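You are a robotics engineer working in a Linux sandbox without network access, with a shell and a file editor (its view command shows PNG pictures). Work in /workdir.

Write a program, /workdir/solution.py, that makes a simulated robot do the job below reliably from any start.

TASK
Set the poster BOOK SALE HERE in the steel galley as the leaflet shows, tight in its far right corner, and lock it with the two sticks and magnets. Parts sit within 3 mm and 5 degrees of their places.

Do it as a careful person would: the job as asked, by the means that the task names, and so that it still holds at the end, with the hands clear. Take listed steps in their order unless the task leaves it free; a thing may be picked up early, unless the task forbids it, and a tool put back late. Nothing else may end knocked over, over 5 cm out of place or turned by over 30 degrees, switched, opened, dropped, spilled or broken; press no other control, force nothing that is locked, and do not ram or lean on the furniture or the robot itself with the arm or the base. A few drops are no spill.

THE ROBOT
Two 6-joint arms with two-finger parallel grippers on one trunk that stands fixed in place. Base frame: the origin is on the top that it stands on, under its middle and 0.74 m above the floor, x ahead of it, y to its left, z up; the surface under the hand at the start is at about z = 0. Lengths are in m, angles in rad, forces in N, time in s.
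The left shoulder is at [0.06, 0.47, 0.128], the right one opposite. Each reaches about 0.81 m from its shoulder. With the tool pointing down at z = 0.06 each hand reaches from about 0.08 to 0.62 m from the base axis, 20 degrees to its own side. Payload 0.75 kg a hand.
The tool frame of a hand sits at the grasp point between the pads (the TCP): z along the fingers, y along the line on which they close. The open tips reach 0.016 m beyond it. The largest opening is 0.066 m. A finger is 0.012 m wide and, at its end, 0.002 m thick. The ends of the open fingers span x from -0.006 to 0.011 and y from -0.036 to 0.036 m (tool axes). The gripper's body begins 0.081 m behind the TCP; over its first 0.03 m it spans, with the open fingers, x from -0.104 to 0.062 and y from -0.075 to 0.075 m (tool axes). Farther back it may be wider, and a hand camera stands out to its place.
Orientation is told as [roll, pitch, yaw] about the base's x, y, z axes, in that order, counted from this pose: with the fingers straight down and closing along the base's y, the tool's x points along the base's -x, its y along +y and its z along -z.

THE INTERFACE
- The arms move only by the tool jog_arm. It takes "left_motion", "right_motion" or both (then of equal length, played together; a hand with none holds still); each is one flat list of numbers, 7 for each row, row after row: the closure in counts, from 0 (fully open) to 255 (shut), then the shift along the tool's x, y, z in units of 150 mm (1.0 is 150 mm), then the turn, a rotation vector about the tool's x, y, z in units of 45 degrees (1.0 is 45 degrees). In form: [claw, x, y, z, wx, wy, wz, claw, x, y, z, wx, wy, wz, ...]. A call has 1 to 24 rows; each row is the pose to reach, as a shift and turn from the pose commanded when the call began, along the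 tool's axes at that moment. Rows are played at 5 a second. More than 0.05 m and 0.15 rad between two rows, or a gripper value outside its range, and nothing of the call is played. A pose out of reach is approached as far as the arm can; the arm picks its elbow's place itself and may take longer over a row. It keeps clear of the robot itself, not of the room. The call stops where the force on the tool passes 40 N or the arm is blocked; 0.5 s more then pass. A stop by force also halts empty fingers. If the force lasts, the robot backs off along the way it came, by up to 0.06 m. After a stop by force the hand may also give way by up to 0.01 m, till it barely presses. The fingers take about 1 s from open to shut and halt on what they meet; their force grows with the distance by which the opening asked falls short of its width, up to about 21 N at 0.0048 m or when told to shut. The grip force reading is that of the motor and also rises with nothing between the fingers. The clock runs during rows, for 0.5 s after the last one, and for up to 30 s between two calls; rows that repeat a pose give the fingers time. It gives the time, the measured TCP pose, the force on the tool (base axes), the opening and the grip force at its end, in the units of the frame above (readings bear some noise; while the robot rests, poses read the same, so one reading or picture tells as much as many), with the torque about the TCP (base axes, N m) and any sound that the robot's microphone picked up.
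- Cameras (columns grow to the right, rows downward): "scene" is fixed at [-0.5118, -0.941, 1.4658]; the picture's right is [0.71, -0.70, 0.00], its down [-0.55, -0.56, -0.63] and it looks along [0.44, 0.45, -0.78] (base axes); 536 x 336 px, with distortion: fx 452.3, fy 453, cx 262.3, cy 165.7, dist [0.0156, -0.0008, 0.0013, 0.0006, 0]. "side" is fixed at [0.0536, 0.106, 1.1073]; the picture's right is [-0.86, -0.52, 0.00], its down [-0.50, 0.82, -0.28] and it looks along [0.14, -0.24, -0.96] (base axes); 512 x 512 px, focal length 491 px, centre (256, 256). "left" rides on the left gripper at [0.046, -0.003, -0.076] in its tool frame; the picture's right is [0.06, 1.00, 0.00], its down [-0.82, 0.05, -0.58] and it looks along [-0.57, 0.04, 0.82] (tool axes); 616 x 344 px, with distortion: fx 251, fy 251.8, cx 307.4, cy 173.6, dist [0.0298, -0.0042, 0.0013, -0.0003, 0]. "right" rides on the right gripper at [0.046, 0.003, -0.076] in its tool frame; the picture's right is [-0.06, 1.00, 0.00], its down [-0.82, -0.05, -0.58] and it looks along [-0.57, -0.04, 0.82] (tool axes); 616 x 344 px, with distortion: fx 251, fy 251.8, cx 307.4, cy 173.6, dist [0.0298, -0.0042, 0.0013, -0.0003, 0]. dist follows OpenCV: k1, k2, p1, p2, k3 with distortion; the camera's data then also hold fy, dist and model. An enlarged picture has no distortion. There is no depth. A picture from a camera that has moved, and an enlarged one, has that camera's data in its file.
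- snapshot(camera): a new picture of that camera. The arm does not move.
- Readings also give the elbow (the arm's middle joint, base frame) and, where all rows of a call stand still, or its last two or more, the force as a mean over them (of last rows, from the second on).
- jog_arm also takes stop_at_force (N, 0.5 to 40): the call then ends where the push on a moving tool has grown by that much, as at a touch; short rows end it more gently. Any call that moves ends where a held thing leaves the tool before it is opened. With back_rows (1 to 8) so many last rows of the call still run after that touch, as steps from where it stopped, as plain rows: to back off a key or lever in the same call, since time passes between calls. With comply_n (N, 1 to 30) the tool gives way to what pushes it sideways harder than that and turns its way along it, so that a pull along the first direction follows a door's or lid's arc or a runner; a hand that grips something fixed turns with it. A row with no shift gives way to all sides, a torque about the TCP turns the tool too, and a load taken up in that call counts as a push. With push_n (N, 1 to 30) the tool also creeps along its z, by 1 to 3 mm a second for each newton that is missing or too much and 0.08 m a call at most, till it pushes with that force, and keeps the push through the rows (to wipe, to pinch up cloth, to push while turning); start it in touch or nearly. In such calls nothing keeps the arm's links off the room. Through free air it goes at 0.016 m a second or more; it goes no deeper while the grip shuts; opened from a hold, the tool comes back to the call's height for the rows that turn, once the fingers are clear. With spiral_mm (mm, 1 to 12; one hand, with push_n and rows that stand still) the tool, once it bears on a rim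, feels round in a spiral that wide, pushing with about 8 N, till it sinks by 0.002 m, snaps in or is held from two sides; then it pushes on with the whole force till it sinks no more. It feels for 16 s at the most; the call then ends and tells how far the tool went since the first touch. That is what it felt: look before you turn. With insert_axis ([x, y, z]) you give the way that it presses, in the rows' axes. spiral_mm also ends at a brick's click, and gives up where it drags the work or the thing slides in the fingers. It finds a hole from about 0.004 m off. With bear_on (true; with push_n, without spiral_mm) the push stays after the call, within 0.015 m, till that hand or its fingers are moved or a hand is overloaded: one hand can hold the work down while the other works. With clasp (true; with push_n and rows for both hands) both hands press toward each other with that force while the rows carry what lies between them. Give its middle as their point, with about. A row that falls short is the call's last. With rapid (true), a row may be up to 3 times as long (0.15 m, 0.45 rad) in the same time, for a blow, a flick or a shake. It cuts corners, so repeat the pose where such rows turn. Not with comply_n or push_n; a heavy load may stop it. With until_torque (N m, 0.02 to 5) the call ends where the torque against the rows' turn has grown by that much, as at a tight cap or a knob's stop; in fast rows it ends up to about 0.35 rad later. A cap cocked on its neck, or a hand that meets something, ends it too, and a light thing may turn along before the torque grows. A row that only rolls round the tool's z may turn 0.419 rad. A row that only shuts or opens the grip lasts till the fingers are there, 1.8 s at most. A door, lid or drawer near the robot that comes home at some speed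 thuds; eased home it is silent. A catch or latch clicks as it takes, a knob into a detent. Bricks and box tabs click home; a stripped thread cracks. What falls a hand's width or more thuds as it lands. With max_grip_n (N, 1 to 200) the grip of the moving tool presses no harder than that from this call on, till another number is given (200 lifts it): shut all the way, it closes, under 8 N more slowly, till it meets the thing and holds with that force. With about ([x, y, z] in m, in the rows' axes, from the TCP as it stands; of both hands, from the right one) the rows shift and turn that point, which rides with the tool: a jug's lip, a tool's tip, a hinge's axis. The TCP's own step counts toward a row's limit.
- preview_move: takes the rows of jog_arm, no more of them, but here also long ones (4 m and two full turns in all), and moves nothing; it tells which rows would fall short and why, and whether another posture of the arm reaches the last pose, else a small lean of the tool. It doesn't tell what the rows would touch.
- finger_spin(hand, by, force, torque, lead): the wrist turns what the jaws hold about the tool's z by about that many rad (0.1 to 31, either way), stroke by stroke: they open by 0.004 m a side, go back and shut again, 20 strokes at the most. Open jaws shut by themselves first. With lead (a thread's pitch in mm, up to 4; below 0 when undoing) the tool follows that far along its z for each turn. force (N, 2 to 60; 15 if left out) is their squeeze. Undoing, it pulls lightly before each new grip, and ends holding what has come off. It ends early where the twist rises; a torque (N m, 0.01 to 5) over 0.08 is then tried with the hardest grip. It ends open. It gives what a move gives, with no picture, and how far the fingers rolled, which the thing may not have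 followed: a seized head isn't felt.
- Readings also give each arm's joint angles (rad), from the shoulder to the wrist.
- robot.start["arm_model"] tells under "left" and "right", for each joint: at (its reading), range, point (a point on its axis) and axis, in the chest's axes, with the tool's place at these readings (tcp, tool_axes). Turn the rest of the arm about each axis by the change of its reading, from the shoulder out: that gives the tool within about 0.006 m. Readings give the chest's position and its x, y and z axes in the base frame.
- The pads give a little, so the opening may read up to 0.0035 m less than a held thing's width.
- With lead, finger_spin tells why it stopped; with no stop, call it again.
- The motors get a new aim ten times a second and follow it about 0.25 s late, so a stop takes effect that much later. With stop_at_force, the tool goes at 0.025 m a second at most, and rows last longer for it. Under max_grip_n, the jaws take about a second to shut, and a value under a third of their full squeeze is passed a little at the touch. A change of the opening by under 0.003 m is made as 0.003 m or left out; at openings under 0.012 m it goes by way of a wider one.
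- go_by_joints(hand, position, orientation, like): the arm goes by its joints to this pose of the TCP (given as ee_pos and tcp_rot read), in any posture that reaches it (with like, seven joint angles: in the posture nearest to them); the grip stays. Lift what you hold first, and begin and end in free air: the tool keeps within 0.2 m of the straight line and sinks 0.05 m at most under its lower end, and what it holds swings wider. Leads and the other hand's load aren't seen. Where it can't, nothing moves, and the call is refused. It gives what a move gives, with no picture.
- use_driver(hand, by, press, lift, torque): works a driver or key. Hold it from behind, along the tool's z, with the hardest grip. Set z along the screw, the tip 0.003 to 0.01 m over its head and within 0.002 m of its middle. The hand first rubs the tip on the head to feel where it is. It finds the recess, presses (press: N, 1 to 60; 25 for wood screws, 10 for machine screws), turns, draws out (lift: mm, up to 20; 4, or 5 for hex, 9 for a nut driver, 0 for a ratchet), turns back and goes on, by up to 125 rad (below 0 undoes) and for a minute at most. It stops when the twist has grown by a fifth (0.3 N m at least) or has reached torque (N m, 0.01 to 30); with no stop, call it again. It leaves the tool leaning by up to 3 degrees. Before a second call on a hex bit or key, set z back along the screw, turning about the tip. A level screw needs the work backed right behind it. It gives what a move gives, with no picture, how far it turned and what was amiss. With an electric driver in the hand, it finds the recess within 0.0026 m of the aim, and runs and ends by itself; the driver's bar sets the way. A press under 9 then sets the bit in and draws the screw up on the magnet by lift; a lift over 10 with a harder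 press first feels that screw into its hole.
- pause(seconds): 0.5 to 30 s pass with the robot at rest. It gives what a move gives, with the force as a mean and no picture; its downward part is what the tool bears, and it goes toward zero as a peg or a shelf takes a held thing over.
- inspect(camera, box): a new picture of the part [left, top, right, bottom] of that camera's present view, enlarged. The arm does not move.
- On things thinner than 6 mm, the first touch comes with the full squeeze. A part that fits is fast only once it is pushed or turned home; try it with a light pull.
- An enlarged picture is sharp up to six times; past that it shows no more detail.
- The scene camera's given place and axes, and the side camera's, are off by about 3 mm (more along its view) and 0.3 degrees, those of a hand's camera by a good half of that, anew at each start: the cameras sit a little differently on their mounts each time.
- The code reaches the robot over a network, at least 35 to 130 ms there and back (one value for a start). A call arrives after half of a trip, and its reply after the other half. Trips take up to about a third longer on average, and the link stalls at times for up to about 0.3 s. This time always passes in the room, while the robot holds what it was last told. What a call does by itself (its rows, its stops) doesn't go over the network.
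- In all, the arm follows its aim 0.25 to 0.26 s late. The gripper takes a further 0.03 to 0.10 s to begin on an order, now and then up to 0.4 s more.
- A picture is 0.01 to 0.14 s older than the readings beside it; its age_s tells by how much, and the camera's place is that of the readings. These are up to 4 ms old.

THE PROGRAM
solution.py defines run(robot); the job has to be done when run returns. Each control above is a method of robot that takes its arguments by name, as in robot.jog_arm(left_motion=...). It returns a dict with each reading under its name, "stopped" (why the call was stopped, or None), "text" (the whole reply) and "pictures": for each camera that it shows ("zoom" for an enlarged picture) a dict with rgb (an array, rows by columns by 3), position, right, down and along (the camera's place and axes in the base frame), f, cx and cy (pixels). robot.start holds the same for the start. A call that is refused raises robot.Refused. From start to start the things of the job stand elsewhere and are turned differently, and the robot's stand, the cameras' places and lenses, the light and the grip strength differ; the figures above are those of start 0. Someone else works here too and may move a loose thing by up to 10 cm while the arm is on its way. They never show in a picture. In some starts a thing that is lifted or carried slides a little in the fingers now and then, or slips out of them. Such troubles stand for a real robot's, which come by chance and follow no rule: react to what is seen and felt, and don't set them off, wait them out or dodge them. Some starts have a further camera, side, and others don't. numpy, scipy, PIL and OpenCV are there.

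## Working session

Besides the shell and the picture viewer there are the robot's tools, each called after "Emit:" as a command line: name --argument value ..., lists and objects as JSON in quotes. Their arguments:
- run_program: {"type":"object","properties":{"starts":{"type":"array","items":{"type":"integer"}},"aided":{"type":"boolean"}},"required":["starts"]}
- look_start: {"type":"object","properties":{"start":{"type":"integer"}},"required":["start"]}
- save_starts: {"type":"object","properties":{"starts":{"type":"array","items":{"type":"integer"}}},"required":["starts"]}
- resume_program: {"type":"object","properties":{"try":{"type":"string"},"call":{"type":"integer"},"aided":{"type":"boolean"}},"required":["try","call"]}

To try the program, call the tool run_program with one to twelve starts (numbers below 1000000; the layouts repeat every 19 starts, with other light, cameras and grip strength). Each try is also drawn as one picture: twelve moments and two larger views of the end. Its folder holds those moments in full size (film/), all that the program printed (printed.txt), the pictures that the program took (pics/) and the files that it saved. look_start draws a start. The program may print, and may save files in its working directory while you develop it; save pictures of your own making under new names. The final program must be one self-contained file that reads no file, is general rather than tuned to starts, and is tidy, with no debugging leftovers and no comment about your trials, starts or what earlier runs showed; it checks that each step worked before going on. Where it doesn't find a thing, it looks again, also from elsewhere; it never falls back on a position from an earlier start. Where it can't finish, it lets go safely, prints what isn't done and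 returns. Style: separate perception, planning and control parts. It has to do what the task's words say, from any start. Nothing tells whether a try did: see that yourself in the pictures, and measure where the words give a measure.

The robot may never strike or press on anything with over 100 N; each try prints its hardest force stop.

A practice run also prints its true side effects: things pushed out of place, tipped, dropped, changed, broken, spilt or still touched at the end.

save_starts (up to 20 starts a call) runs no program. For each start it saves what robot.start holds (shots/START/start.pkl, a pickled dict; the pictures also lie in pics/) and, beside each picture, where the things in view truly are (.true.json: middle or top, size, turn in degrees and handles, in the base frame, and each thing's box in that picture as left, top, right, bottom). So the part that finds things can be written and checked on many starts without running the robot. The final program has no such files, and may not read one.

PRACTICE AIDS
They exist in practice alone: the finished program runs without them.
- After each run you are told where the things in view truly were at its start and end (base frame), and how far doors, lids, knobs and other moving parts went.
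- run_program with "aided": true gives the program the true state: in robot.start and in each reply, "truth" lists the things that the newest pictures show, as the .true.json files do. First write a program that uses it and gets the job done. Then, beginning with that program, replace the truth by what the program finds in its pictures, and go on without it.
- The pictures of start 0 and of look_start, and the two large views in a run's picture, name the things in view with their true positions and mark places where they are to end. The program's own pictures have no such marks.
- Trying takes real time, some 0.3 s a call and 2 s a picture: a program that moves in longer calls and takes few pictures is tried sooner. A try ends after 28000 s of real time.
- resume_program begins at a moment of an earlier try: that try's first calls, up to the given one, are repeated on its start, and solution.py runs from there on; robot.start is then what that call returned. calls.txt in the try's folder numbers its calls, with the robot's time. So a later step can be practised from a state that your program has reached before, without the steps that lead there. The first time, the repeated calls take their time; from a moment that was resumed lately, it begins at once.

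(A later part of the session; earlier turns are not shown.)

```bash
cd /workdir; cat src/6_planning.py
```

```text
# ======================================================================================
# Planning
# ======================================================================================

POSTER = ("BOOK", "SALE", "HERE")
FAR, RIGHT = EX, -EY  # in the galley's frame
HOVER = 48 * MM  # from how far above a grasp or a push the hand looks and comes down
MARGIN = 2.5 * MM  # the least room wanted beside a finger


@dataclass(eq=False)
class Slot:
    """A part's place in the galley's frame, and the directions in which it has to lie tight."""
    name: str
    kind: str
    T: np.ndarray
    tight: tuple


def leaflet_steps():
    """The slots in the order in which the leaflet fills them."""
    slots = []

    def add(name, kind, x, y, yaw, tight=(FAR, RIGHT)):
        place = np.array([x * MM, y * MM, -SHAPES[kind].corners[:, 2].min()])
        slots.append(Slot(name, kind, planar(place, yaw * DEG), tight))

    for row, word in enumerate(POSTER):
        if row:
            add(f"the strip after {POSTER[row - 1]}", "strip", 4 - 50 * row, 60, 90)
        for i, letter in enumerate(word):
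            add(f"letter {i + 1} ({letter}) of {word}", letter, -21 - 50 * row, 15 + 30 * i, -90)
    add("the foot stick", "foot stick", -152, 59, 90)
    add("the side stick", "side stick", -70, 130, 0)
    add("the foot magnet", "magnet", -173, 59, 90, (FAR,))
    add("the side magnet", "magnet", -70, 151, 0, (RIGHT,))
    return slots


def like_poses(kind, T):
    """The poses in which a part looks as it does at T."""
    return [T] if kind in GLYPHS and kind != "O" else [T, T @ planar((0, 0, 0), np.pi)]


def misfit(scene, slot, part):
    """The part's offset from the slot, in the galley's axes."""
    T = inv(scene.galley.T) @ part.T
    return min((offset(T, place) for place in like_poses(slot.kind, slot.T)), key=lambda d: norm(d[3:]))


def occupants(scene, slots):
    """For each slot, the part that lies flat in it or a short push away from it."""
    found = {}
    for slot in slots:
        best = 24 * MM
        for part in scene.parts:
            if part.kind == slot.kind and part not in found.values():
                d = misfit(scene, slot, part)
                if norm(d[:2]) < best and abs(d[2]) < 3 * MM and norm(d[3:5]) < 8 * DEG and abs(d[5]) < 20 * DEG:
                    best, found[slot] = norm(d[:2]), part
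    return found


def looseness(scene, slot, part, direction):
    """How far the part's hindmost corner has yet to go in that direction."""
    d = misfit(scene, slot, part)
    across = np.abs(np.cross(direction, EZ) @ slot.T[:3, :3]) @ part.shape.size
    return -d[:3] @ direction + abs(d[5]) * across / 4


def hindmost(slot, direction, filled):
    """The last of the filled slots in the line behind this one."""
    last = slot
    for other in filled:
        line = apply(inv(other.T), slot.T[:3, 3] + (other.T[:3, 3] - slot.T[:3, 3]) @ direction * direction)
        in_line = (np.abs(line[:2]) < SHAPES[other.kind].size[:2] / 2).all()
        if in_line and (other.T[:3, 3] - last.T[:3, 3]) @ direction < 0:
            last = other
    return last


def intruders(scene, slot, filled):
    """The parts that lie in the galley where the hand needs room for the slot."""
    points = apply(scene.galley.T @ slot.T, SHAPES[slot.kind].core)
    return [part for part in scene.parts if part not in filled.values() and scene.in_galley(part.centre, 15 * MM)
            and distance_to(points, [part]) < 28 * MM]


def tool_pose(tip, yaw, lean):
    """The tool with its fingertips at tip, its camera looking toward yaw and its fingers leaning that way."""
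    R = expm(yaw * EZ) @ expm(-lean * EY) @ TOOL_DOWN
    return frame(R, tip - R @ FINGERTIP)


def finger_points():
    points = []
    for z in np.r_[16:-14:-2.5, -14:-73:-8] * MM:
        ring = np.array([[np.interp(-z, -FINGER_RINGS[:, 0, 2], FINGER_RINGS[:, i, axis]) for axis in range(3)]
                         for i in (0, 1, 3, 2, 0)])
        for a, b in zip(ring, ring[1:]):
            count = int(np.ceil(norm(b - a) / (3 * MM if z > -14 * MM else 10 * MM)))
            points += list(np.linspace(a, b, count, endpoint=False))
    return np.array(points)


FINGER_POINTS = finger_points()
HAND_POINTS = np.vstack([box_surface(box, 16 * MM) for box in HAND_BOXES])


def distance_to(points, bodies):
    """The least distance from the points to the bodies and the robot's columns, up to 30 mm."""
    least = 30 * MM
    low, high = points.min(0) - least, points.max(0) + least
    for body in bodies:
        corners = body.corners()
        if (corners.max(0) > low).all() and (corners.min(0) < high).all():
            least = min(least, body.distance(points[points[:, 2] < corners[:, 2].max() + 30 * MM]))
    for x, y, radius, height in COLUMNS:
        if (low[:2] - radius < (x, y)).all() and (high[:2] + radius > (x, y)).all():
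            least = min(least, np.maximum(norm(points[:, :2] - (x, y), axis=1) - radius, points[:, 2] - height).min())
    return least


def shortfall(value, wanted):
    return (max(wanted - value, 0) / wanted) ** 2


def posture_cost(model, T):
    """Grows as the arm nears the end of its reach or of a joint's range; infinite beyond."""
    q = model.readings_for(T)
    if q is None:
        return np.inf
    stretch = model.stretch(model.pose(q))
    room = min((q - model.limits[:, 0]).min(), (model.limits[:, 1] - q).min(), q[4] - 0.15)
    if stretch > 0.589 or room < 0.09:
        return np.inf
    return 2 * (max(stretch - 0.53, 0) / 0.05) ** 3 + 2 * shortfall(room, 0.3)


def cheapest(options, first_cost, complete):
    """The cheapest plan that the robot allows; complete gives an option's plan, at no less than its first cost."""
    queue = [(first_cost(option), i, option, None) for i, option in enumerate(options)]
    heapq.heapify(queue)
    while queue and queue[0][0] < 60:
        cost, i, option, plan = heapq.heappop(queue)
        if plan is None:
            plan = complete(option, cost)
            heapq.heappush(queue, (plan.cost, i, option, plan))
        elif plan.is_allowed():
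            return plan
    return None


@dataclass
class Grasp:
    """A way to hold a part: the tool's pose in the part's frame, and the part's width between the pads."""
    T: np.ndarray
    width: float
    cost: float

    @property
    def lean(self):
        return np.arctan2(-self.T[2, 0], -self.T[2, 2])


def grasps_of(part):
    """Grasps from above; a bar is held off its middle, so that the camera sees both of its ends."""
    shape, centre = part.shape, 0.0
    if part.is_tumbled:
        yield from grasps_of_tumbled(part)
        return
    if shape.letter:
        ways, height, shifts = [(0, 42 * MM, 0), (np.pi / 2, 30 * MM, 1.5)], 11 * MM, {0: 0, -6: 0.7, 6: 0.7}
    elif shape.is_bar:
        ways, height, shifts = [(0, shape.size[1], 0)], 8.5 * MM, {0: 0, -12: 0.7, 25: 2.5, 50: 4}
        centre = 35 * MM - shape.size[0] / 2
    else:
        ways, height, shifts = [(0, 8 * MM, 0)], 19 * MM, {0: 0}
    for (yaw, width, cost), flip, lean, shift in itertools.product(ways, (0, np.pi), range(-28, 46, 7), shifts):
        tip = (centre + shift * MM) * expm((yaw + flip) * EZ)[:, 0] + (shape.corners[:, 2].min() + height) * EZ
        yield Grasp(tool_pose(tip, yaw + flip, lean * DEG), width, cost + shifts[shift] + (lean / 28) ** 2)


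def grasps_of_tumbled(part):
    """Grasps across a lying bar, or along the axis about which a block or magnet can be rolled."""
    level, box = frame(turn_toward(part.up, EZ)), part.shape.boxes[0]
    for axis, sign in itertools.product((1, 2) if part.shape.is_bar else (0, 1), (1, -1)):
        closing = sign * level[:3, axis]
        for lean in range(-35, 50, 7) if abs(closing[2]) < 0.1 else ():
            T = tool_pose(apply(level, box.mean(0)), np.arctan2(-closing[0], closing[1]), lean * DEG)
            toward_end = (part.shape.size[0] / 2 - 35 * MM) * np.sign(T[0, 0]) * EX
            shift = toward_end if part.shape.is_bar else 3 * MM * T[:3, 2]
            yield Grasp(inv(level) @ shifted(T, shift), box[1, axis] - box[0, axis], (lean / 28) ** 2)


class Planner:
    """Chooses the hand, the grasp, the push and the route that leave the most room."""

    def __init__(self, scene, arms):
        self.scene, self.arms = scene, arms
        self.failures = []  # true tool poses at which a step did not work

    def finger_room(self, T, gap, obstacles):
        return distance_to(apply(T, np.vstack(on_both_fingers(FINGER_POINTS, gap))), obstacles)

    def hand_cost(self, T, gap, obstacles):
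        """Grows as the hand's body nears anything, or the fingertips the ground."""
        hand, tips = apply(T, HAND_POINTS), apply(T, np.vstack(on_both_fingers(FINGER_RINGS[0], gap)))
        room = min(distance_to(hand, obstacles), (hand[:, 2] - self.scene.level(hand)).min())
        above = max((tips[:, 2] - self.scene.level(tips, 2 * MM)).min(), -2.5 * MM)
        return 16 * shortfall(room, 12 * MM) + 10 * shortfall(above, 3 * MM)

    def approach_cost(self, arm, hover):
        """Favours the hand that is there already, and what has not failed before."""
        def apart(A, B):
            d = offset(A, B)
            return norm(d[:3]) / 0.1 + norm(d[3:]) / 0.4

        return 0.8 * min(apart(hover, arm.pose), 1) + sum(2 * np.exp(-apart(hover, T)) for T in self.failures)

    # ---- carrying

    def transfer(self, parts, slot):
        """The best way to bring one of the parts to the slot, or first to set one upright."""
        upright = [part for part in parts if not part.is_tumbled]
        if not upright:
            return self.righting(parts[0])
        tight = [self.scene.galley.T[:3, :3] @ direction for direction in slot.tight]
        return self._bring(upright, like_poses(slot.kind, self.scene.galley.T @ slot.T), tight, 5)

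    def righting(self, part):
        """The best way to roll a block or magnet nearly a quarter turn, or to pick up a bar for a handover."""
        if part.shape.is_bar:
            return self._carry([part], [part.T], []) or self.drag(part)
        goals = [EZ] if part.up[2] > -0.9 else [EX, -EX, EY, -EY]
        turn = (84 if -0.9 < part.up[2] < -0.1 else 80) * DEG
        places = [T for goal in goals for T in self.free_spots(part, turn_toward(part.up, goal, turn) @ part.up)[:16]]
        return self._bring([part], places, [], 12)

    def handover(self, giver, load):
        """Where a hand offers a lying bar, rolled by 45 degrees, and the other's plan to take it upright."""
        taker, ways = self.arms[1 - self.arms.index(giver)], []
        for x, flip in itertools.product((0.24, 0.3), (0 * EX, EX, EY, EZ)):
            bar = Body(load.kind, frame(expm(giver.model.side * 44 * DEG * EX), (x, 0, 0.12)))
            offer = bar.T @ frame(expm(np.pi * flip)) @ inv(load.T)
            for grasp in grasps_of(bar):
                take = bar.T @ grasp.T
                if grasp.cost == 0 and offer[2, 2] < 0 and offer[:3, 0] @ take[:3, 0] < 0:
                    cost = posture_cost(giver.model, offer) + posture_cost(taker.model, take)
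                    hover = take @ frame(p=-HOVER * EZ)
                    ways.append((offer, Transfer(taker, cost, hover, bar, grasp, grasp.width + 30 * MM, bar.T, [])))
        return min(ways, key=lambda way: way[1].cost)

    def _bring(self, parts, places, tight, fair_cost):
        """The best way to bring one of the parts to one of the places, at once or by way of a free spot."""
        best = self._carry(parts, places, tight)
        for spot in self.free_spots(parts[0])[:6] if best is None or best.cost > fair_cost else ():
            onward = self._carry([Body(parts[0].kind, spot)], places, tight, parts)
            first = onward and self._carry(parts, like_poses(parts[0].kind, spot), [])
            if first:
                first.cost += onward.cost + 3
                best = first if best is None or first.cost < best.cost else best
                if first.cost < fair_cost + 4:
                    break
        return best

    def set_aside(self, part):
        """The best way to take a part out of the galley."""
        spots = [T for T in self.free_spots(part) if not self.scene.in_galley(T[:3, 3])]
        return self._carry([part], spots[:8], [])

    def free_spots(self, part, up=None):
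        """Poses for the part with room around it, lying as now or with that side up; the most central first."""
        scene, spots = self.scene, []
        level = frame(turn_toward(part.up if up is None else up, EZ))
        corners = apply(level, part.shape.corners)
        around = box_surface(np.array([corners.min(0), corners.max(0)]), 10 * MM)
        yaws = (-90, 0, 90, 180) if part.shape.letter or part.is_tumbled else (90, 0)
        for x, y, yaw in itertools.product(np.arange(0.13, 0.46, 0.03), np.arange(-0.27, 0.28, 0.03), yaws):
            T = planar((x, y, scene.level(np.array([x, y, 0])) - corners[:, 2].min()), yaw * DEG)
            points = apply(T, around)
            flat = np.ptp(np.r_[scene.level(points, 8 * MM), scene.level(points, -8 * MM)]) == 0
            clings = part.kind == "magnet" and scene.in_galley(T[:3, 3])
            if flat and not clings and distance_to(points, scene.obstacles(part)) > 28 * MM:
                spots.append((np.hypot(x - 0.27, y) + 0.04 * (yaw != -90), T @ level))
        chosen = []
        for _, T in sorted(spots, key=lambda spot: spot[0]):
            if all(norm(offset(T, other) * [10, 10, 0, 0, 0, 1]) > 0.8 for other in chosen):
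                chosen.append(T)
        return chosen

    def _carry(self, parts, places, tight, absent=()):
        reach = {}

        def reach_cost(arm, grasp, T):
            key = (id(arm), id(grasp), id(T))
            if key not in reach:
                reach[key] = posture_cost(arm.model, shifted(T @ grasp.T, HOVER * EZ))
            return reach[key]

        def first_cost(option):
            arm, part, grasp, place = option
            if place[2, :3] @ grasp.T[:3, 2] > -0.55:
                return np.inf
            cost = grasp.cost + bool(tight) * (max(grasp.lean / DEG - 14, 0) / 8) ** 2 + reach_cost(arm, grasp, place)
            if cost < np.inf:
                cost += reach_cost(arm, grasp, part.T)
            if cost < np.inf:
                cost += self.approach_cost(arm, self.above(part, grasp))
            return cost

        def complete(option, cost):
            arm, part, grasp, place = option
            pick = part.T @ grasp.T
            room = self.finger_room(pick, grasp.width + 10 * MM, self.scene.obstacles(part, *absent))
            wide = min(grasp.width + np.clip(5 * MM + room, 6 * MM, 24 * MM), FULL_GAP)
            crowding, gap = min((self.hand_cost(pick, gap, self.scene.obstacles(*absent)) + risk, gap)
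                                for gap, risk in ((wide, 0), (grasp.width + 6 * MM, 15)))
            cost += crowding + 20 * shortfall((5 * MM + room) / 2, 6 * MM)
            landing = self.landing(part, grasp, place, tight)
            return Transfer(arm, cost + landing.cost, self.above(part, grasp), part, grasp, gap, place, tight)

        grasps = list(grasps_of(parts[0]))
        return cheapest(itertools.product(self.arms, parts, grasps, places), first_cost, complete)

    @staticmethod
    def above(part, grasp):
        return shifted(part.T @ grasp.T, HOVER * unit(part.T[:3, :3] @ part.up + EZ))

    def landing(self, part, grasp, place, tight):
        """How to set a held part down: slid home where no finger is in the way, else with room left for it."""
        closing = (place @ grasp.T)[:3, 1]
        blocked = sum((d for d in tight if abs(d @ closing) > 0.7 and part.kind != "magnet"), np.zeros(3))
        slide = sum(tight, np.zeros(3)) - blocked
        gap, obstacles = max(grasp.width + 6 * MM, 15 * MM), self.scene.obstacles(part)
        rest, room = None, -np.inf
        for standoff in np.array([10, 12, 14, 16, 19]) * MM:
            trial = shifted(place, -standoff * blocked)
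            more = self.finger_room(trial @ grasp.T, gap, obstacles)
            if room < MARGIN + 0.5 * MM and more > room + 0.4 * MM:
                rest, room = trial, more
        cost = 12 * shortfall(room, MARGIN) + self.hand_cost(rest @ grasp.T, gap, obstacles)
        clear = 2.5 * MM * (part.kind == "magnet")  # a magnet is kept off the steel till it is home
        home = shifted(rest @ grasp.T, 2 * MM * slide + clear * EZ)
        low = shifted(home, 4 * MM * EZ - (12 if part.shape.is_bar else 9) * MM * slide)
        return SimpleNamespace(rest=rest, slide=slide, gap=gap, cost=cost, home=home, low=low,
                               hover=shifted(low, 40 * MM * EZ))

    def landing_of(self, arm, load, plan):
        """The landing for the part as it now sits in the hand; where its place is ruled out, a free spot."""
        grasp = Grasp(inv(load.T), plan.grasp.width, 0)

        def priced(place, tight):
            landing = self.landing(plan.part, grasp, place, tight)
            landing.cost += posture_cost(arm.model, landing.hover)
            return landing

        best = priced(plan.place, plan.tight)
        best.cost += 20 * plan.setbacks ** 2
        if best.cost > 25:
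            spots = [T for spot in self.free_spots(plan.part)[:16] for T in like_poses(load.kind, spot)]
            best = min([best] + [priced(spot, []) for spot in spots], key=lambda landing: landing.cost)
        return best

    # ---- pushing

    def push(self, slot, direction, filled):
        """The best way to push a slot's part tight through the parts behind it; a magnet there is set anew."""
        last = hindmost(slot, direction, filled)
        if last.kind == "magnet":
            return self.transfer([filled[last]], last)
        part, galley, sideways = filled[last], self.scene.galley.T, np.cross(EZ, direction)
        depth, width = (np.abs(d @ last.T[:3, :3]) @ part.shape.size for d in (direction, sideways))
        aside = np.clip((slot.T[:3, 3] - last.T[:3, 3]) @ sideways, *np.array([-1, 1]) * max(width / 2 - 30 * MM, 0))
        end = last.T[:3, 3] - depth / 2 * direction + (aside + misfit(self.scene, last, part)[:3] @ sideways) * sideways
        travel = (end - apply(inv(galley), part.corners())) @ direction
        height = (4.5 if part.shape.letter else 3.2) * MM
        end, forward = apply(galley, [*end[:2], height]), galley[:3, :3] @ direction
        start = end - (travel.max() + 7 * MM) * forward
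        snug = galley[:3, :3] @ (sum(last.tight) @ sideways * sideways)
        widest = np.clip(width - 2 * abs(aside) - 14 * MM, 0, 60 * MM)

        def pose(tip, lean):
            T = tool_pose(tip, np.arctan2(forward[1], forward[0]), lean * DEG)
            return shifted(T, 5 * MM * T[:3, 0] * [1, 1, 0] + 5 * MM * np.sin(lean * DEG) * EZ)

        def first_cost(option):
            arm, lean, gap = option
            hover = shifted(pose(start, lean), HOVER * EZ)
            return (max(posture_cost(arm.model, hover), posture_cost(arm.model, pose(end, lean)))
                    + ((lean - 27) / 15) ** 2 + 1 - gap / max(widest, MM) + self.approach_cost(arm, hover))

        def complete(option, cost):
            arm, lean, gap = option
            first, final = pose(start, lean), pose(end + MM * snug, lean)
            moving = [filled[slot], part]
            room = min(self.finger_room(first, gap, self.scene.obstacles()),
                       self.finger_room(shifted(final, -4 * MM * forward), gap, self.scene.obstacles(*moving)))
            cost += 8 * shortfall(room, 3.5 * MM) + self.hand_cost(first, gap, self.scene.obstacles())
            return Push(arm, cost, shifted(first, HOVER * EZ), {each: filled[each] for each in (slot, last)},
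                        forward, first, final, gap)

        gaps = {0.0} | {gap for gap in (widest, 0.6 * widest) if gap > 13 * MM}
        return cheapest(itertools.product(self.arms, range(22, 47, 4), gaps), first_cost, complete)

    def drag(self, bar):
        """The best way to draw a lying bar away from the board's edge, with the fingertips on top of it."""
        away = unit(np.cross(bar.T[:3, 0], EZ))
        away *= np.sign(away @ (bar.centre - self.scene.board.centre))
        tip = np.r_[bar.centre[:2], BOARD_Z + 3 * MM] + 2 * MM * away
        stroke, gap, plans = 20 * MM * away, 40 * MM, []
        for arm, side, lean in itertools.product(self.arms, (1, -1), range(-14, 15, 7)):
            start = tool_pose(tip, np.arctan2(side * away[1], side * away[0]), lean * DEG)
            hover = shifted(start, HOVER * EZ)
            cost = (lean / 14) ** 2 + self.approach_cost(arm, hover)
            for T in (start, shifted(start, stroke)):
                cost += posture_cost(arm.model, shifted(T, HOVER * EZ)) + self.hand_cost(T, gap, self.scene.obstacles())
            plans.append(Drag(arm, cost, hover, bar, start, stroke, gap))
        return min((plan for plan in plans if plan.cost < 60), key=lambda plan: plan.cost, default=None)

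    # ---- looking and travelling

    def viewpoint(self, arm, point, height, yaw, lean):
        """A pose for a picture of the point, drawn toward the shoulder till it is in easy reach."""
        ahead = expm(yaw * EZ)[:, 0]
        tip = np.r_[point[:2], height] + (0.02 - height * np.tan(max(lean, 0))) * ahead
        inward = unit((arm.model.shoulder + 0.2 * EX - tip) * [1, 1, 0])
        for step in np.arange(0, 0.25, 0.02):
            T = tool_pose(tip + step * inward, yaw, lean)
            if posture_cost(arm.model, T) < 1 and distance_to(apply(T, HAND_POINTS), self.scene.obstacles()) > 25 * MM:
                return T
        return None

    def inspection(self, point, earlier):
        """A close look down on the point, from another side than the earlier looks."""
        looks = []
        for arm, yaw, lean in itertools.product(self.arms, (0, 90, -90, 180), (-20, 0)):
            T = self.viewpoint(arm, point, 0.085, yaw * DEG, lean * DEG)
            if T is not None:
                astray = norm((apply(T, FINGERTIP) - point)[:2])
                repeats = sum(2 * np.exp(-norm(offset(T, other) * [10, 10, 10, 1, 1, 1])) for other in earlier)
                looks.append(Look(arm, (astray / 0.03) ** 2 + lean / 40 + repeats + self.approach_cost(arm, T), T))
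        return min(looks, key=lambda look: look.cost, default=None)

    def route(self, arm, goal, load=None):
        """Poses from the arm's own to the goal, above the parts and around the leaflet and the mast."""
        model, obstacles = arm.model, self.scene.obstacles()
        points = np.vstack([HAND_POINTS[::3], *on_both_fingers(FINGER_RINGS.reshape(-1, 3), arm.gap)])
        if load:
            points = np.vstack([points, apply(load.T, load.shape.corners)])
        safe = max([part.corners()[:, 2].max() for part in self.scene.parts] + [0.034]) + 17 * MM

        def raised(T):
            return shifted(T, max(safe - apply(T, points)[:, 2].min(), 0) * EZ)

        ends = [raised(arm.pose), raised(goal)]
        a, b = (model.readings_for(T) for T in ends)
        if a is None or b is None:
            return None
        rough = [model.true_pose(q) for q in np.linspace(a, b, 7)]
        steps = np.abs([offset(A, B) for A, B in zip(rough, rough[1:])])
        count = int(6 * max(norm(steps[:, :3], axis=1).max() / 0.04, norm(steps[:, 3:], axis=1).max() / 0.135)) + 1
        best = (-np.inf, None)
        for bend in np.array([0, -30, 30, -60, 60, -100, 100]) * MM:
            way = [raised(shifted(model.true_pose(a + share * (b - a)), bend * np.sin(np.pi * share) * EX))
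                   for share in np.arange(1, count) / count]
            if all(model.readings_for(T) is not None for T in way):
                room = min([distance_to(apply(T, points), obstacles) for T in way] + [15 * MM])
                best = max(best, (room, [ends[0], *way, ends[1], goal]), key=lambda pair: pair[0])
                if room >= 15 * MM:
                    break
        return best[1]


@dataclass
class Look:
    arm: "Arm"
    cost: float
    hover: np.ndarray

    def is_allowed(self):
        return True


@dataclass
class Transfer(Look):
    part: Body
    grasp: Grasp
    gap: float
    place: np.ndarray
    tight: list
    setbacks: int = 0

    def is_allowed(self):
        """Close to the robot's body, the robot itself is asked whether the hand can get to the part."""
        pick = self.part.T @ self.grasp.T
        points = np.vstack([HAND_POINTS, *on_both_fingers(FINGER_POINTS, FULL_GAP)])
        return distance_to(apply(pick, points), []) > 28 * MM or self.arm.can_descend(pick, self.hover, self.gap)

    @property
    def is_nudge(self):
        return norm(offset(self.part.T, self.place) * [1, 1, 1, 0.05, 0.05, 0.05]) < 10 * MM


@dataclass
class Push(Look):
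    parts: dict
    direction: np.ndarray
    start: np.ndarray
    end: np.ndarray
    gap: float


@dataclass
class Drag(Look):
    bar: Body
    start: np.ndarray
    stroke: np.ndarray
    gap: float
```

```bash
cd /workdir; cat src/7_control.py; cat dbg/rec.py dbg/full.py
```

```text
# ======================================================================================
# Control
# ======================================================================================

class Interrupted(Exception):
    """A move was stopped, or cannot be made."""


def closure(gap):
    return int(round(255 * np.clip(1 - gap / FULL_GAP, 0, 1)))


class JointLag:
    """How far each soft joint rests from its command: it sags, and friction holds it back. Learns as the arm moves."""

    STIFFNESS = np.array([140, 115, 190, 40, 70, 19])  # N m per rad

    def __init__(self):
        # Per joint, in mrad: sag per m of gravity's lever, friction, friction per m of that lever, a constant.
        self.weights = np.array([[0, 3.2, 0, 0], [34.8, 7, 19.5, 0], [16.3, 0, 22, 0], [120, 2.8, 0, 0],
                                 [60, 4.5, 0, 0], [0, 4, 0, 0]]) * 1e-3
        doubt = np.array([[0, 1, 0, 0.5], [4, 2, 4, 2], [3, 2, 4, 2], [60, 1, 30, 1], [60, 1, 30, 1], [0, 1, 0, 1]])
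        self.covs = np.array([np.diag((row * 1e-3) ** 2) for row in doubt])

    @staticmethod
    def _terms(model, q, directions):
        T, axes, points = model.chain(q)
        levers = np.array([(np.cross(mass - points, -EZ) * axes).sum(1) for mass in (points[2], points[4], T[:3, 3])])
        levers[0, 2:] = 0
        lever = np.array([0.3, 1, 0.3]) @ levers
        return np.c_[lever, -directions, -directions * np.abs(lever), np.ones(6)]

    def command(self, model, q, directions, force):
        """The pose to command for the joints to come to q in these directions, pushing with that force."""
        lag = (self._terms(model, q, directions) * self.weights).sum(1)
        torques = model.jacobian(q, apply(model.pose(q), FINGERTIP))[:3].T @ force
        return model.pose(q - lag + torques / self.STIFFNESS)

    def learn(self, model, q, directions, miss):
        terms = self._terms(model, q, directions)
        for j in np.flatnonzero((np.abs(directions) == 1) & (np.abs(miss) < 0.02)):
            cov = self.covs[j] + np.diag([0, 1e-8, 1e-8, 2e-8])
            gain = cov @ terms[j] / (terms[j] @ cov @ terms[j] + 0.002 ** 2)
            self.weights[j] += gain * miss[j]
            self.covs[j] = cov - np.outer(gain, terms[j] @ cov)


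class Arm:
    """Moves one arm to true poses and takes pictures with its camera."""

    ROW_SHIFT, ROW_TURN, ROWS_PER_CALL = 0.048, 0.145, 24

    def __init__(self, robot, hand):
        self.robot, self.hand = robot, hand
        self.model, self.lag = ArmModel(hand, robot.start), JointLag()
        self._read(robot.start)
        camera = camera_pose(robot.start["pictures"][hand])
        self.model.read_mount = self.model.mount = inv(self.model.pose(self.q)) @ camera
        self.command, self.directions, self.claw = None, np.zeros(6), 0

    @property
    def pose(self):
        return self.model.true_pose(self.q)

    def _read(self, reply):
        R = Rotation.from_euler("xyz", reply[f"{self.hand}_tcp_rot"]).as_matrix() @ TOOL_DOWN
        q = self.model.solve(frame(R, reply[f"{self.hand}_ee_pos"]))
        self.q = np.array(reply[f"{self.hand}_joint angles"])[ArmModel.JOINTS] if q is None else q
        self.gap = reply[f"{self.hand}_finger_gap"]

    def shoot(self):
        picture = self.robot.snapshot(camera=self.hand)["pictures"][self.hand]
        q = self.model.solve(camera_pose(picture) @ inv(self.model.read_mount))
        self.q = self.q if q is None else q
        return Shot(picture, self.model, self.q, self.gap)

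    def _motion(self, commands, claws):
        steps = [inv(self.command) @ T for T in commands]
        rows = [[claw, *step[:3, 3] / 0.15, *logm(step[:3, :3]) / (45 * DEG)] for claw, step in zip(claws, steps)]
        return {f"{self.hand}_motion": np.ravel(rows).round(6).tolist()}

    def _play(self, commands):
        """Plays commanded poses as rows, with more rows between them where they lie too far apart."""
        poses = [self.command]
        for T in commands:
            last, d = poses[-1], offset(T, poses[-1])
            count = int(max(norm(d[:3]) / self.ROW_SHIFT, norm(d[3:]) / self.ROW_TURN)) + 1
            poses += [moved(last, d * (i + 1) / count) for i in range(count)]
        for batch in np.array_split(poses[1:], -(-(len(poses) - 1) // self.ROWS_PER_CALL)):
            try:
                reply = self.robot.jog_arm(**self._motion(batch, [self.claw] * len(batch)))
            except self.robot.Refused as refusal:
                raise Interrupted(str(refusal)) from refusal
            self._read(reply)
            self.command = frame(orthonormal(batch[-1][:3, :3]), batch[-1][:3, 3])
            if reply["stopped"] or "out of reach" in reply["text"]:
                self.command = None
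                raise Interrupted(reply["stopped"] or "a move fell short")

    def can_descend(self, T, hover, gap):
        """Whether the robot would let the hand come down from hover to T, with a little room to spare."""
        spare = 3 * MM * unit((self.model.shoulder - T[:3, 3]) * [1, 1, 0])
        angles = [self.model.readings_for(shifted(pose, spare)) for pose in (hover, T)]
        if any(q is None for q in angles):
            return False
        way = [*np.linspace(self.q, angles[0], 7)[1:], angles[1]]
        commands = [self.lag.command(self.model, q, np.zeros(6), np.zeros(3)) for q in way]
        try:
            reply = self.robot.preview_move(**self._motion(commands, [0] * 6 + [closure(gap)]))
        except self.robot.Refused:
            return True
        return not {"6", "7"} & set(re.findall(r"\d+", reply["text"].split("(")[0]))

    def take_command(self):
        """Makes the commanded pose known: rises into free air, then goes there by the joints."""
        self.directions = np.zeros(6)
        here = self.model.pose(self.q)
        rise = max(0.075 - self.pose[2, 3], 0)
        if rise > 5 * MM:
            self.command = here
            try:
                self._play([shifted(here, (rise + 10 * MM) * EZ)])
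            except Interrupted:
                pass
        target = self.lag.command(self.model, self.q, self.directions, np.zeros(3))
        angles = Rotation.from_matrix(target[:3, :3] @ TOOL_DOWN).as_euler("xyz")
        self.command = None
        try:
            reply = self.robot.go_by_joints(hand=self.hand, position=target[:3, 3].tolist(),
                                            orientation=angles.tolist(), like=np.insert(self.q, 2, 0).tolist())
        except self.robot.Refused as refusal:
            raise Interrupted(str(refusal)) from refusal
        self._read(reply)
        self.command = target

    def grip(self, gap):
        self.claw = closure(gap)
        self._play([self.command])

    def follow(self, poses, gap=None, force=None, pace=0.042):
        """Moves along straight lines through the poses, pace a row; with a force, it ends in touch and presses."""
        if gap is not None:
            self.claw = closure(gap)
        model, none = self.model, np.zeros(3)
        way = [self.pose]
        for T in poses:
            last, d = way[-1], offset(T, way[-1])
            count = int(np.ceil(max(norm(d[:3]) / pace, norm(d[3:]) / 0.14) - 0.02))
            way += [moved(last, d * (i + 1) / count) for i in range(count)]
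        if len(way) > 1 and norm(offset(way[-1], way[-2]) * [1, 1, 1, 0.3, 0.3, 0.3]) > 12 * MM:
            way.insert(-1, moved(way[-2], 0.75 * offset(way[-1], way[-2])))
        angles = [self.q] + [model.readings_for(T) for T in way[1:]]
        if any(q is None for q in angles):
            raise Interrupted("out of reach")
        commands, directions = [self.command], np.zeros(6)
        for before, q in zip(angles, angles[1:]):
            directions = np.clip((q - before) / 0.002, -1, 1)
            preload = self.lag.command(model, before, directions, none)
            if norm(offset(preload, commands[-1])[:3]) > 5 * MM:
                commands.append(preload)
            commands.append(self.lag.command(model, q, directions, none))
        commands.append(self.lag.command(model, angles[-1], directions, none if force is None else force))
        if force is not None:
            commands.append(commands[-1])
        commands.append(self.lag.command(model, angles[-1], np.zeros(6), none))
        self._play(commands[1:])
        if force is None and norm(self.miss(way[-1])) < 6 * MM:
            self.lag.learn(model, self.q, directions, self.q - angles[-1])

    def wipe(self, stroke):
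        """Sinks onto what lies just under the fingertips, draws it along with a light pressure, and rises."""
        way = [shifted(self.command, share * stroke) for share in np.linspace(-1, 1, 20).clip(0)]
        try:
            self._read(self.robot.jog_arm(**self._motion(way, [self.claw] * len(way)), push_n=2))
        except self.robot.Refused as refusal:
            raise Interrupted(str(refusal)) from refusal
        self.take_command()

    def miss(self, T):
        """How far the fingertips are from where they would be at T."""
        return apply(self.pose, FINGERTIP) - apply(T, FINGERTIP)

    def reach(self, T, tolerance, gap=None):
        """Goes straight to a pose and corrects till the fingertips are within the tolerance, or nearly."""
        for attempt in range(4):
            self.follow([T], gap)
            miss = norm(self.miss(T))
            if (miss < tolerance and norm(offset(T, self.pose)[3:]) < DEG) or (attempt and miss > 6 * MM):
                break
        if miss > tolerance + 3 * MM:
            raise Interrupted("something is in the hand's way")

    def descend(self, T, hover, gap=None):
        """Comes down from above, lining up first where the fingers are still clear of everything."""
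        self.reach(moved(T, 0.5 * offset(hover, T)), 2.5 * MM, gap)
        self.reach(T, 1.5 * MM)
import os as _os, pickle as _pk, time as _time, traceback as _tb
np.set_printoptions(precision=1, suppress=True, linewidth=200)
class Recorder:
    def __init__(s, robot):
        s.r=robot; s.Refused=robot.Refused; s.start=robot.start; s.f=open('calls.pkl','wb'); s.n=0; s.npic=0; s.t=0
        _pk.dump({k:v for k,v in robot.start.items() if k!='pictures'}|{'pictures':{c:{k:v for k,v in p.items() if k!='rgb'} for c,p in robot.start['pictures'].items()}},s.f)
    def __getattr__(s, name):
        def call(**kw):
            s.n+=1
            try: r=getattr(s.r,name)(**kw)
            except s.Refused as e:
                _pk.dump((name,kw,str(e)),s.f); raise
            s.t=r.get('t',s.t)
            c={k:v for k,v in r.items() if k!='pictures'}
            c['pictures']={cam:{k:v for k,v in p.items() if k!='rgb'}|{'sum':int(p['rgb'].sum())} for cam,p in (r.get('pictures') or {}).items()}
            s.npic+=len(c['pictures'])
            _pk.dump((name,kw,c),s.f); s.f.flush()
            return r
        return call
REC=None
LOG=open('log.txt','w') if 'runs' in _os.getcwd() else None
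def say(*a):
    print(f'[{REC.n} p{REC.npic} t{REC.t:.0f}]' if REC else '',*a,file=LOG,flush=True)
_run=run
def run(robot):
    global REC
    REC=Recorder(robot); t0=_time.time()
    try: _run(REC)
    except Exception: _tb.print_exc(); print(_tb.format_exc()[-900:])
    print('wall %.0f cpu %.0f calls %d pics %d MB %d'%(_time.time()-t0,_time.process_time(),REC.n,REC.npic,__import__('resource').getrusage(0).ru_maxrss/1024))
_follow=Arm.follow
def follow(s,poses,gap=None,force=None,pace=0.042):
    d=offset(poses[-1],s.pose)
    _follow(s,poses,gap,force,pace)
    say('   follow',s.hand[0],d[:3]*1e3,'to',apply(poses[-1],FINGERTIP)*1e3,'miss',s.miss(poses[-1])*1e3,'rot %.1f'%(norm(offset(poses[-1],s.pose)[3:])/DEG),'F' if force is not None else '','gap %.1f'%(s.gap*1e3))
Arm.follow=follow
LOOKS=open('looks.pkl','wb') if LOG else None
def yaw_of(T): return np.arctan2(T[1, 0] - T[0, 1], T[0, 0] + T[1, 1])
def desc(p): return "%s(%s y%.0f t%.0f s%.2f b%.1f)"%(p.kind," ".join("%.0f"%v for v in p.centre*1e3),yaw_of(p.T)/DEG,np.arccos(np.clip(p.T[2,2],-1,1))/DEG,p.score,p.belief)
def pack(p): return (p.kind,p.T,p.cov,p.belief,p.score,p.sharpest)
_look=Job.look
def look(s,arm):
    sc=s.scene; before=list(sc.parts); t=_time.process_time()
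    state=dict(pic=REC.npic,hand=arm.hand,parts=[pack(p) for p in sc.parts],galley=sc.galley.T,board=sc.board.T,leaflet=[(l.T,l.shape.boxes[0]) for l in sc.leaflet],load=s.load and pack(s.load),errors=arm.model.errors,mount=arm.model.mount,read_mount=arm.model.read_mount,gap=arm.gap,gains=arm.model.gains)
    if LOOKS: _pk.dump(state,LOOKS); LOOKS.flush()
    L=s.load and s.load.T
    _look(s,arm)
    F=arm.model.local_fix; tip=apply(arm.pose,FINGERTIP)
    say('  look',arm.hand[0],'fix',(apply(F,tip)-tip)*1e3,'%.1f'%(norm(logm(F[:3,:3]))/DEG),'cpu %.1f'%(_time.process_time()-t),
        ('load %s %s s%.2f'%(offset(s.load.T,L)[:3]*1e3,offset(s.load.T,L)[3:]/DEG,s.load.score)) if s.load else '',
        *['GONE '+desc(p) for p in before if p not in sc.parts],*['NEW '+desc(p) for p in sc.parts if p not in before],
        '|',*['%s %.1f %.1f %.1f s%.2f;'%(k.kind[:4],*misfit(sc,k,p)[:2]*1e3,misfit(sc,k,p)[5]/DEG,p.score) for k,p in list(s.filled().items())[-3:]])
Job.look=look
_np=Job.next_plan
def next_plan(s):
    t=_time.process_time(); slot,p=_np(s); t='cpu %.1f'%(_time.process_time()-t)
    if p is None: say('plan',slot and slot.name,None)
    elif type(p) is Drag: say('plan',slot.name,'DRAG',p.arm.hand,'cost %.1f'%p.cost,desc(p.bar))
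    elif type(p) is Look: say('plan',slot.name,'LOOK',p.arm.hand,'cost %.1f'%p.cost)
    elif isinstance(p,Push): say('plan',slot.name,'PUSH',p.arm.hand,'cost %.1f'%p.cost,p.direction,'gap %.0f lean %.0f'%(p.gap*1e3,np.arccos(-p.start[2,2])/DEG),[k.kind for k in p.parts],t)
    else: say('plan',slot.name,'FETCH' if p.tight else 'RELAY',p.arm.hand,'cost %.1f'%p.cost,desc(p.part),'w %.0f gap %.0f lean %.0f'%(p.grasp.width*1e3,p.gap*1e3,np.arcsin(-p.grasp.T[2,0])/DEG),t)
    return slot,p
Job.next_plan=next_plan
_survey=Job.survey
def survey(s):
    _survey(s); say('galley',s.scene.galley.centre*1e3,*[desc(p) for p in s.scene.parts])
Job.survey=survey
_rec=Job.recover
def recover(s):
    say('RECOVER',repr(getattr(s,'why',None))); _rec(s)
Job.recover=recover
_step=Job.step
def step(s):
    try: return _step(s)
    except Interrupted as e: s.why=str(e)[:200]; raise
Job.step=step
_grip=Arm.grip
def grip(s,gap):
    _grip(s,gap); say('   grip %.0f -> %.1f'%(gap*1e3,s.gap*1e3))
Arm.grip=grip
```

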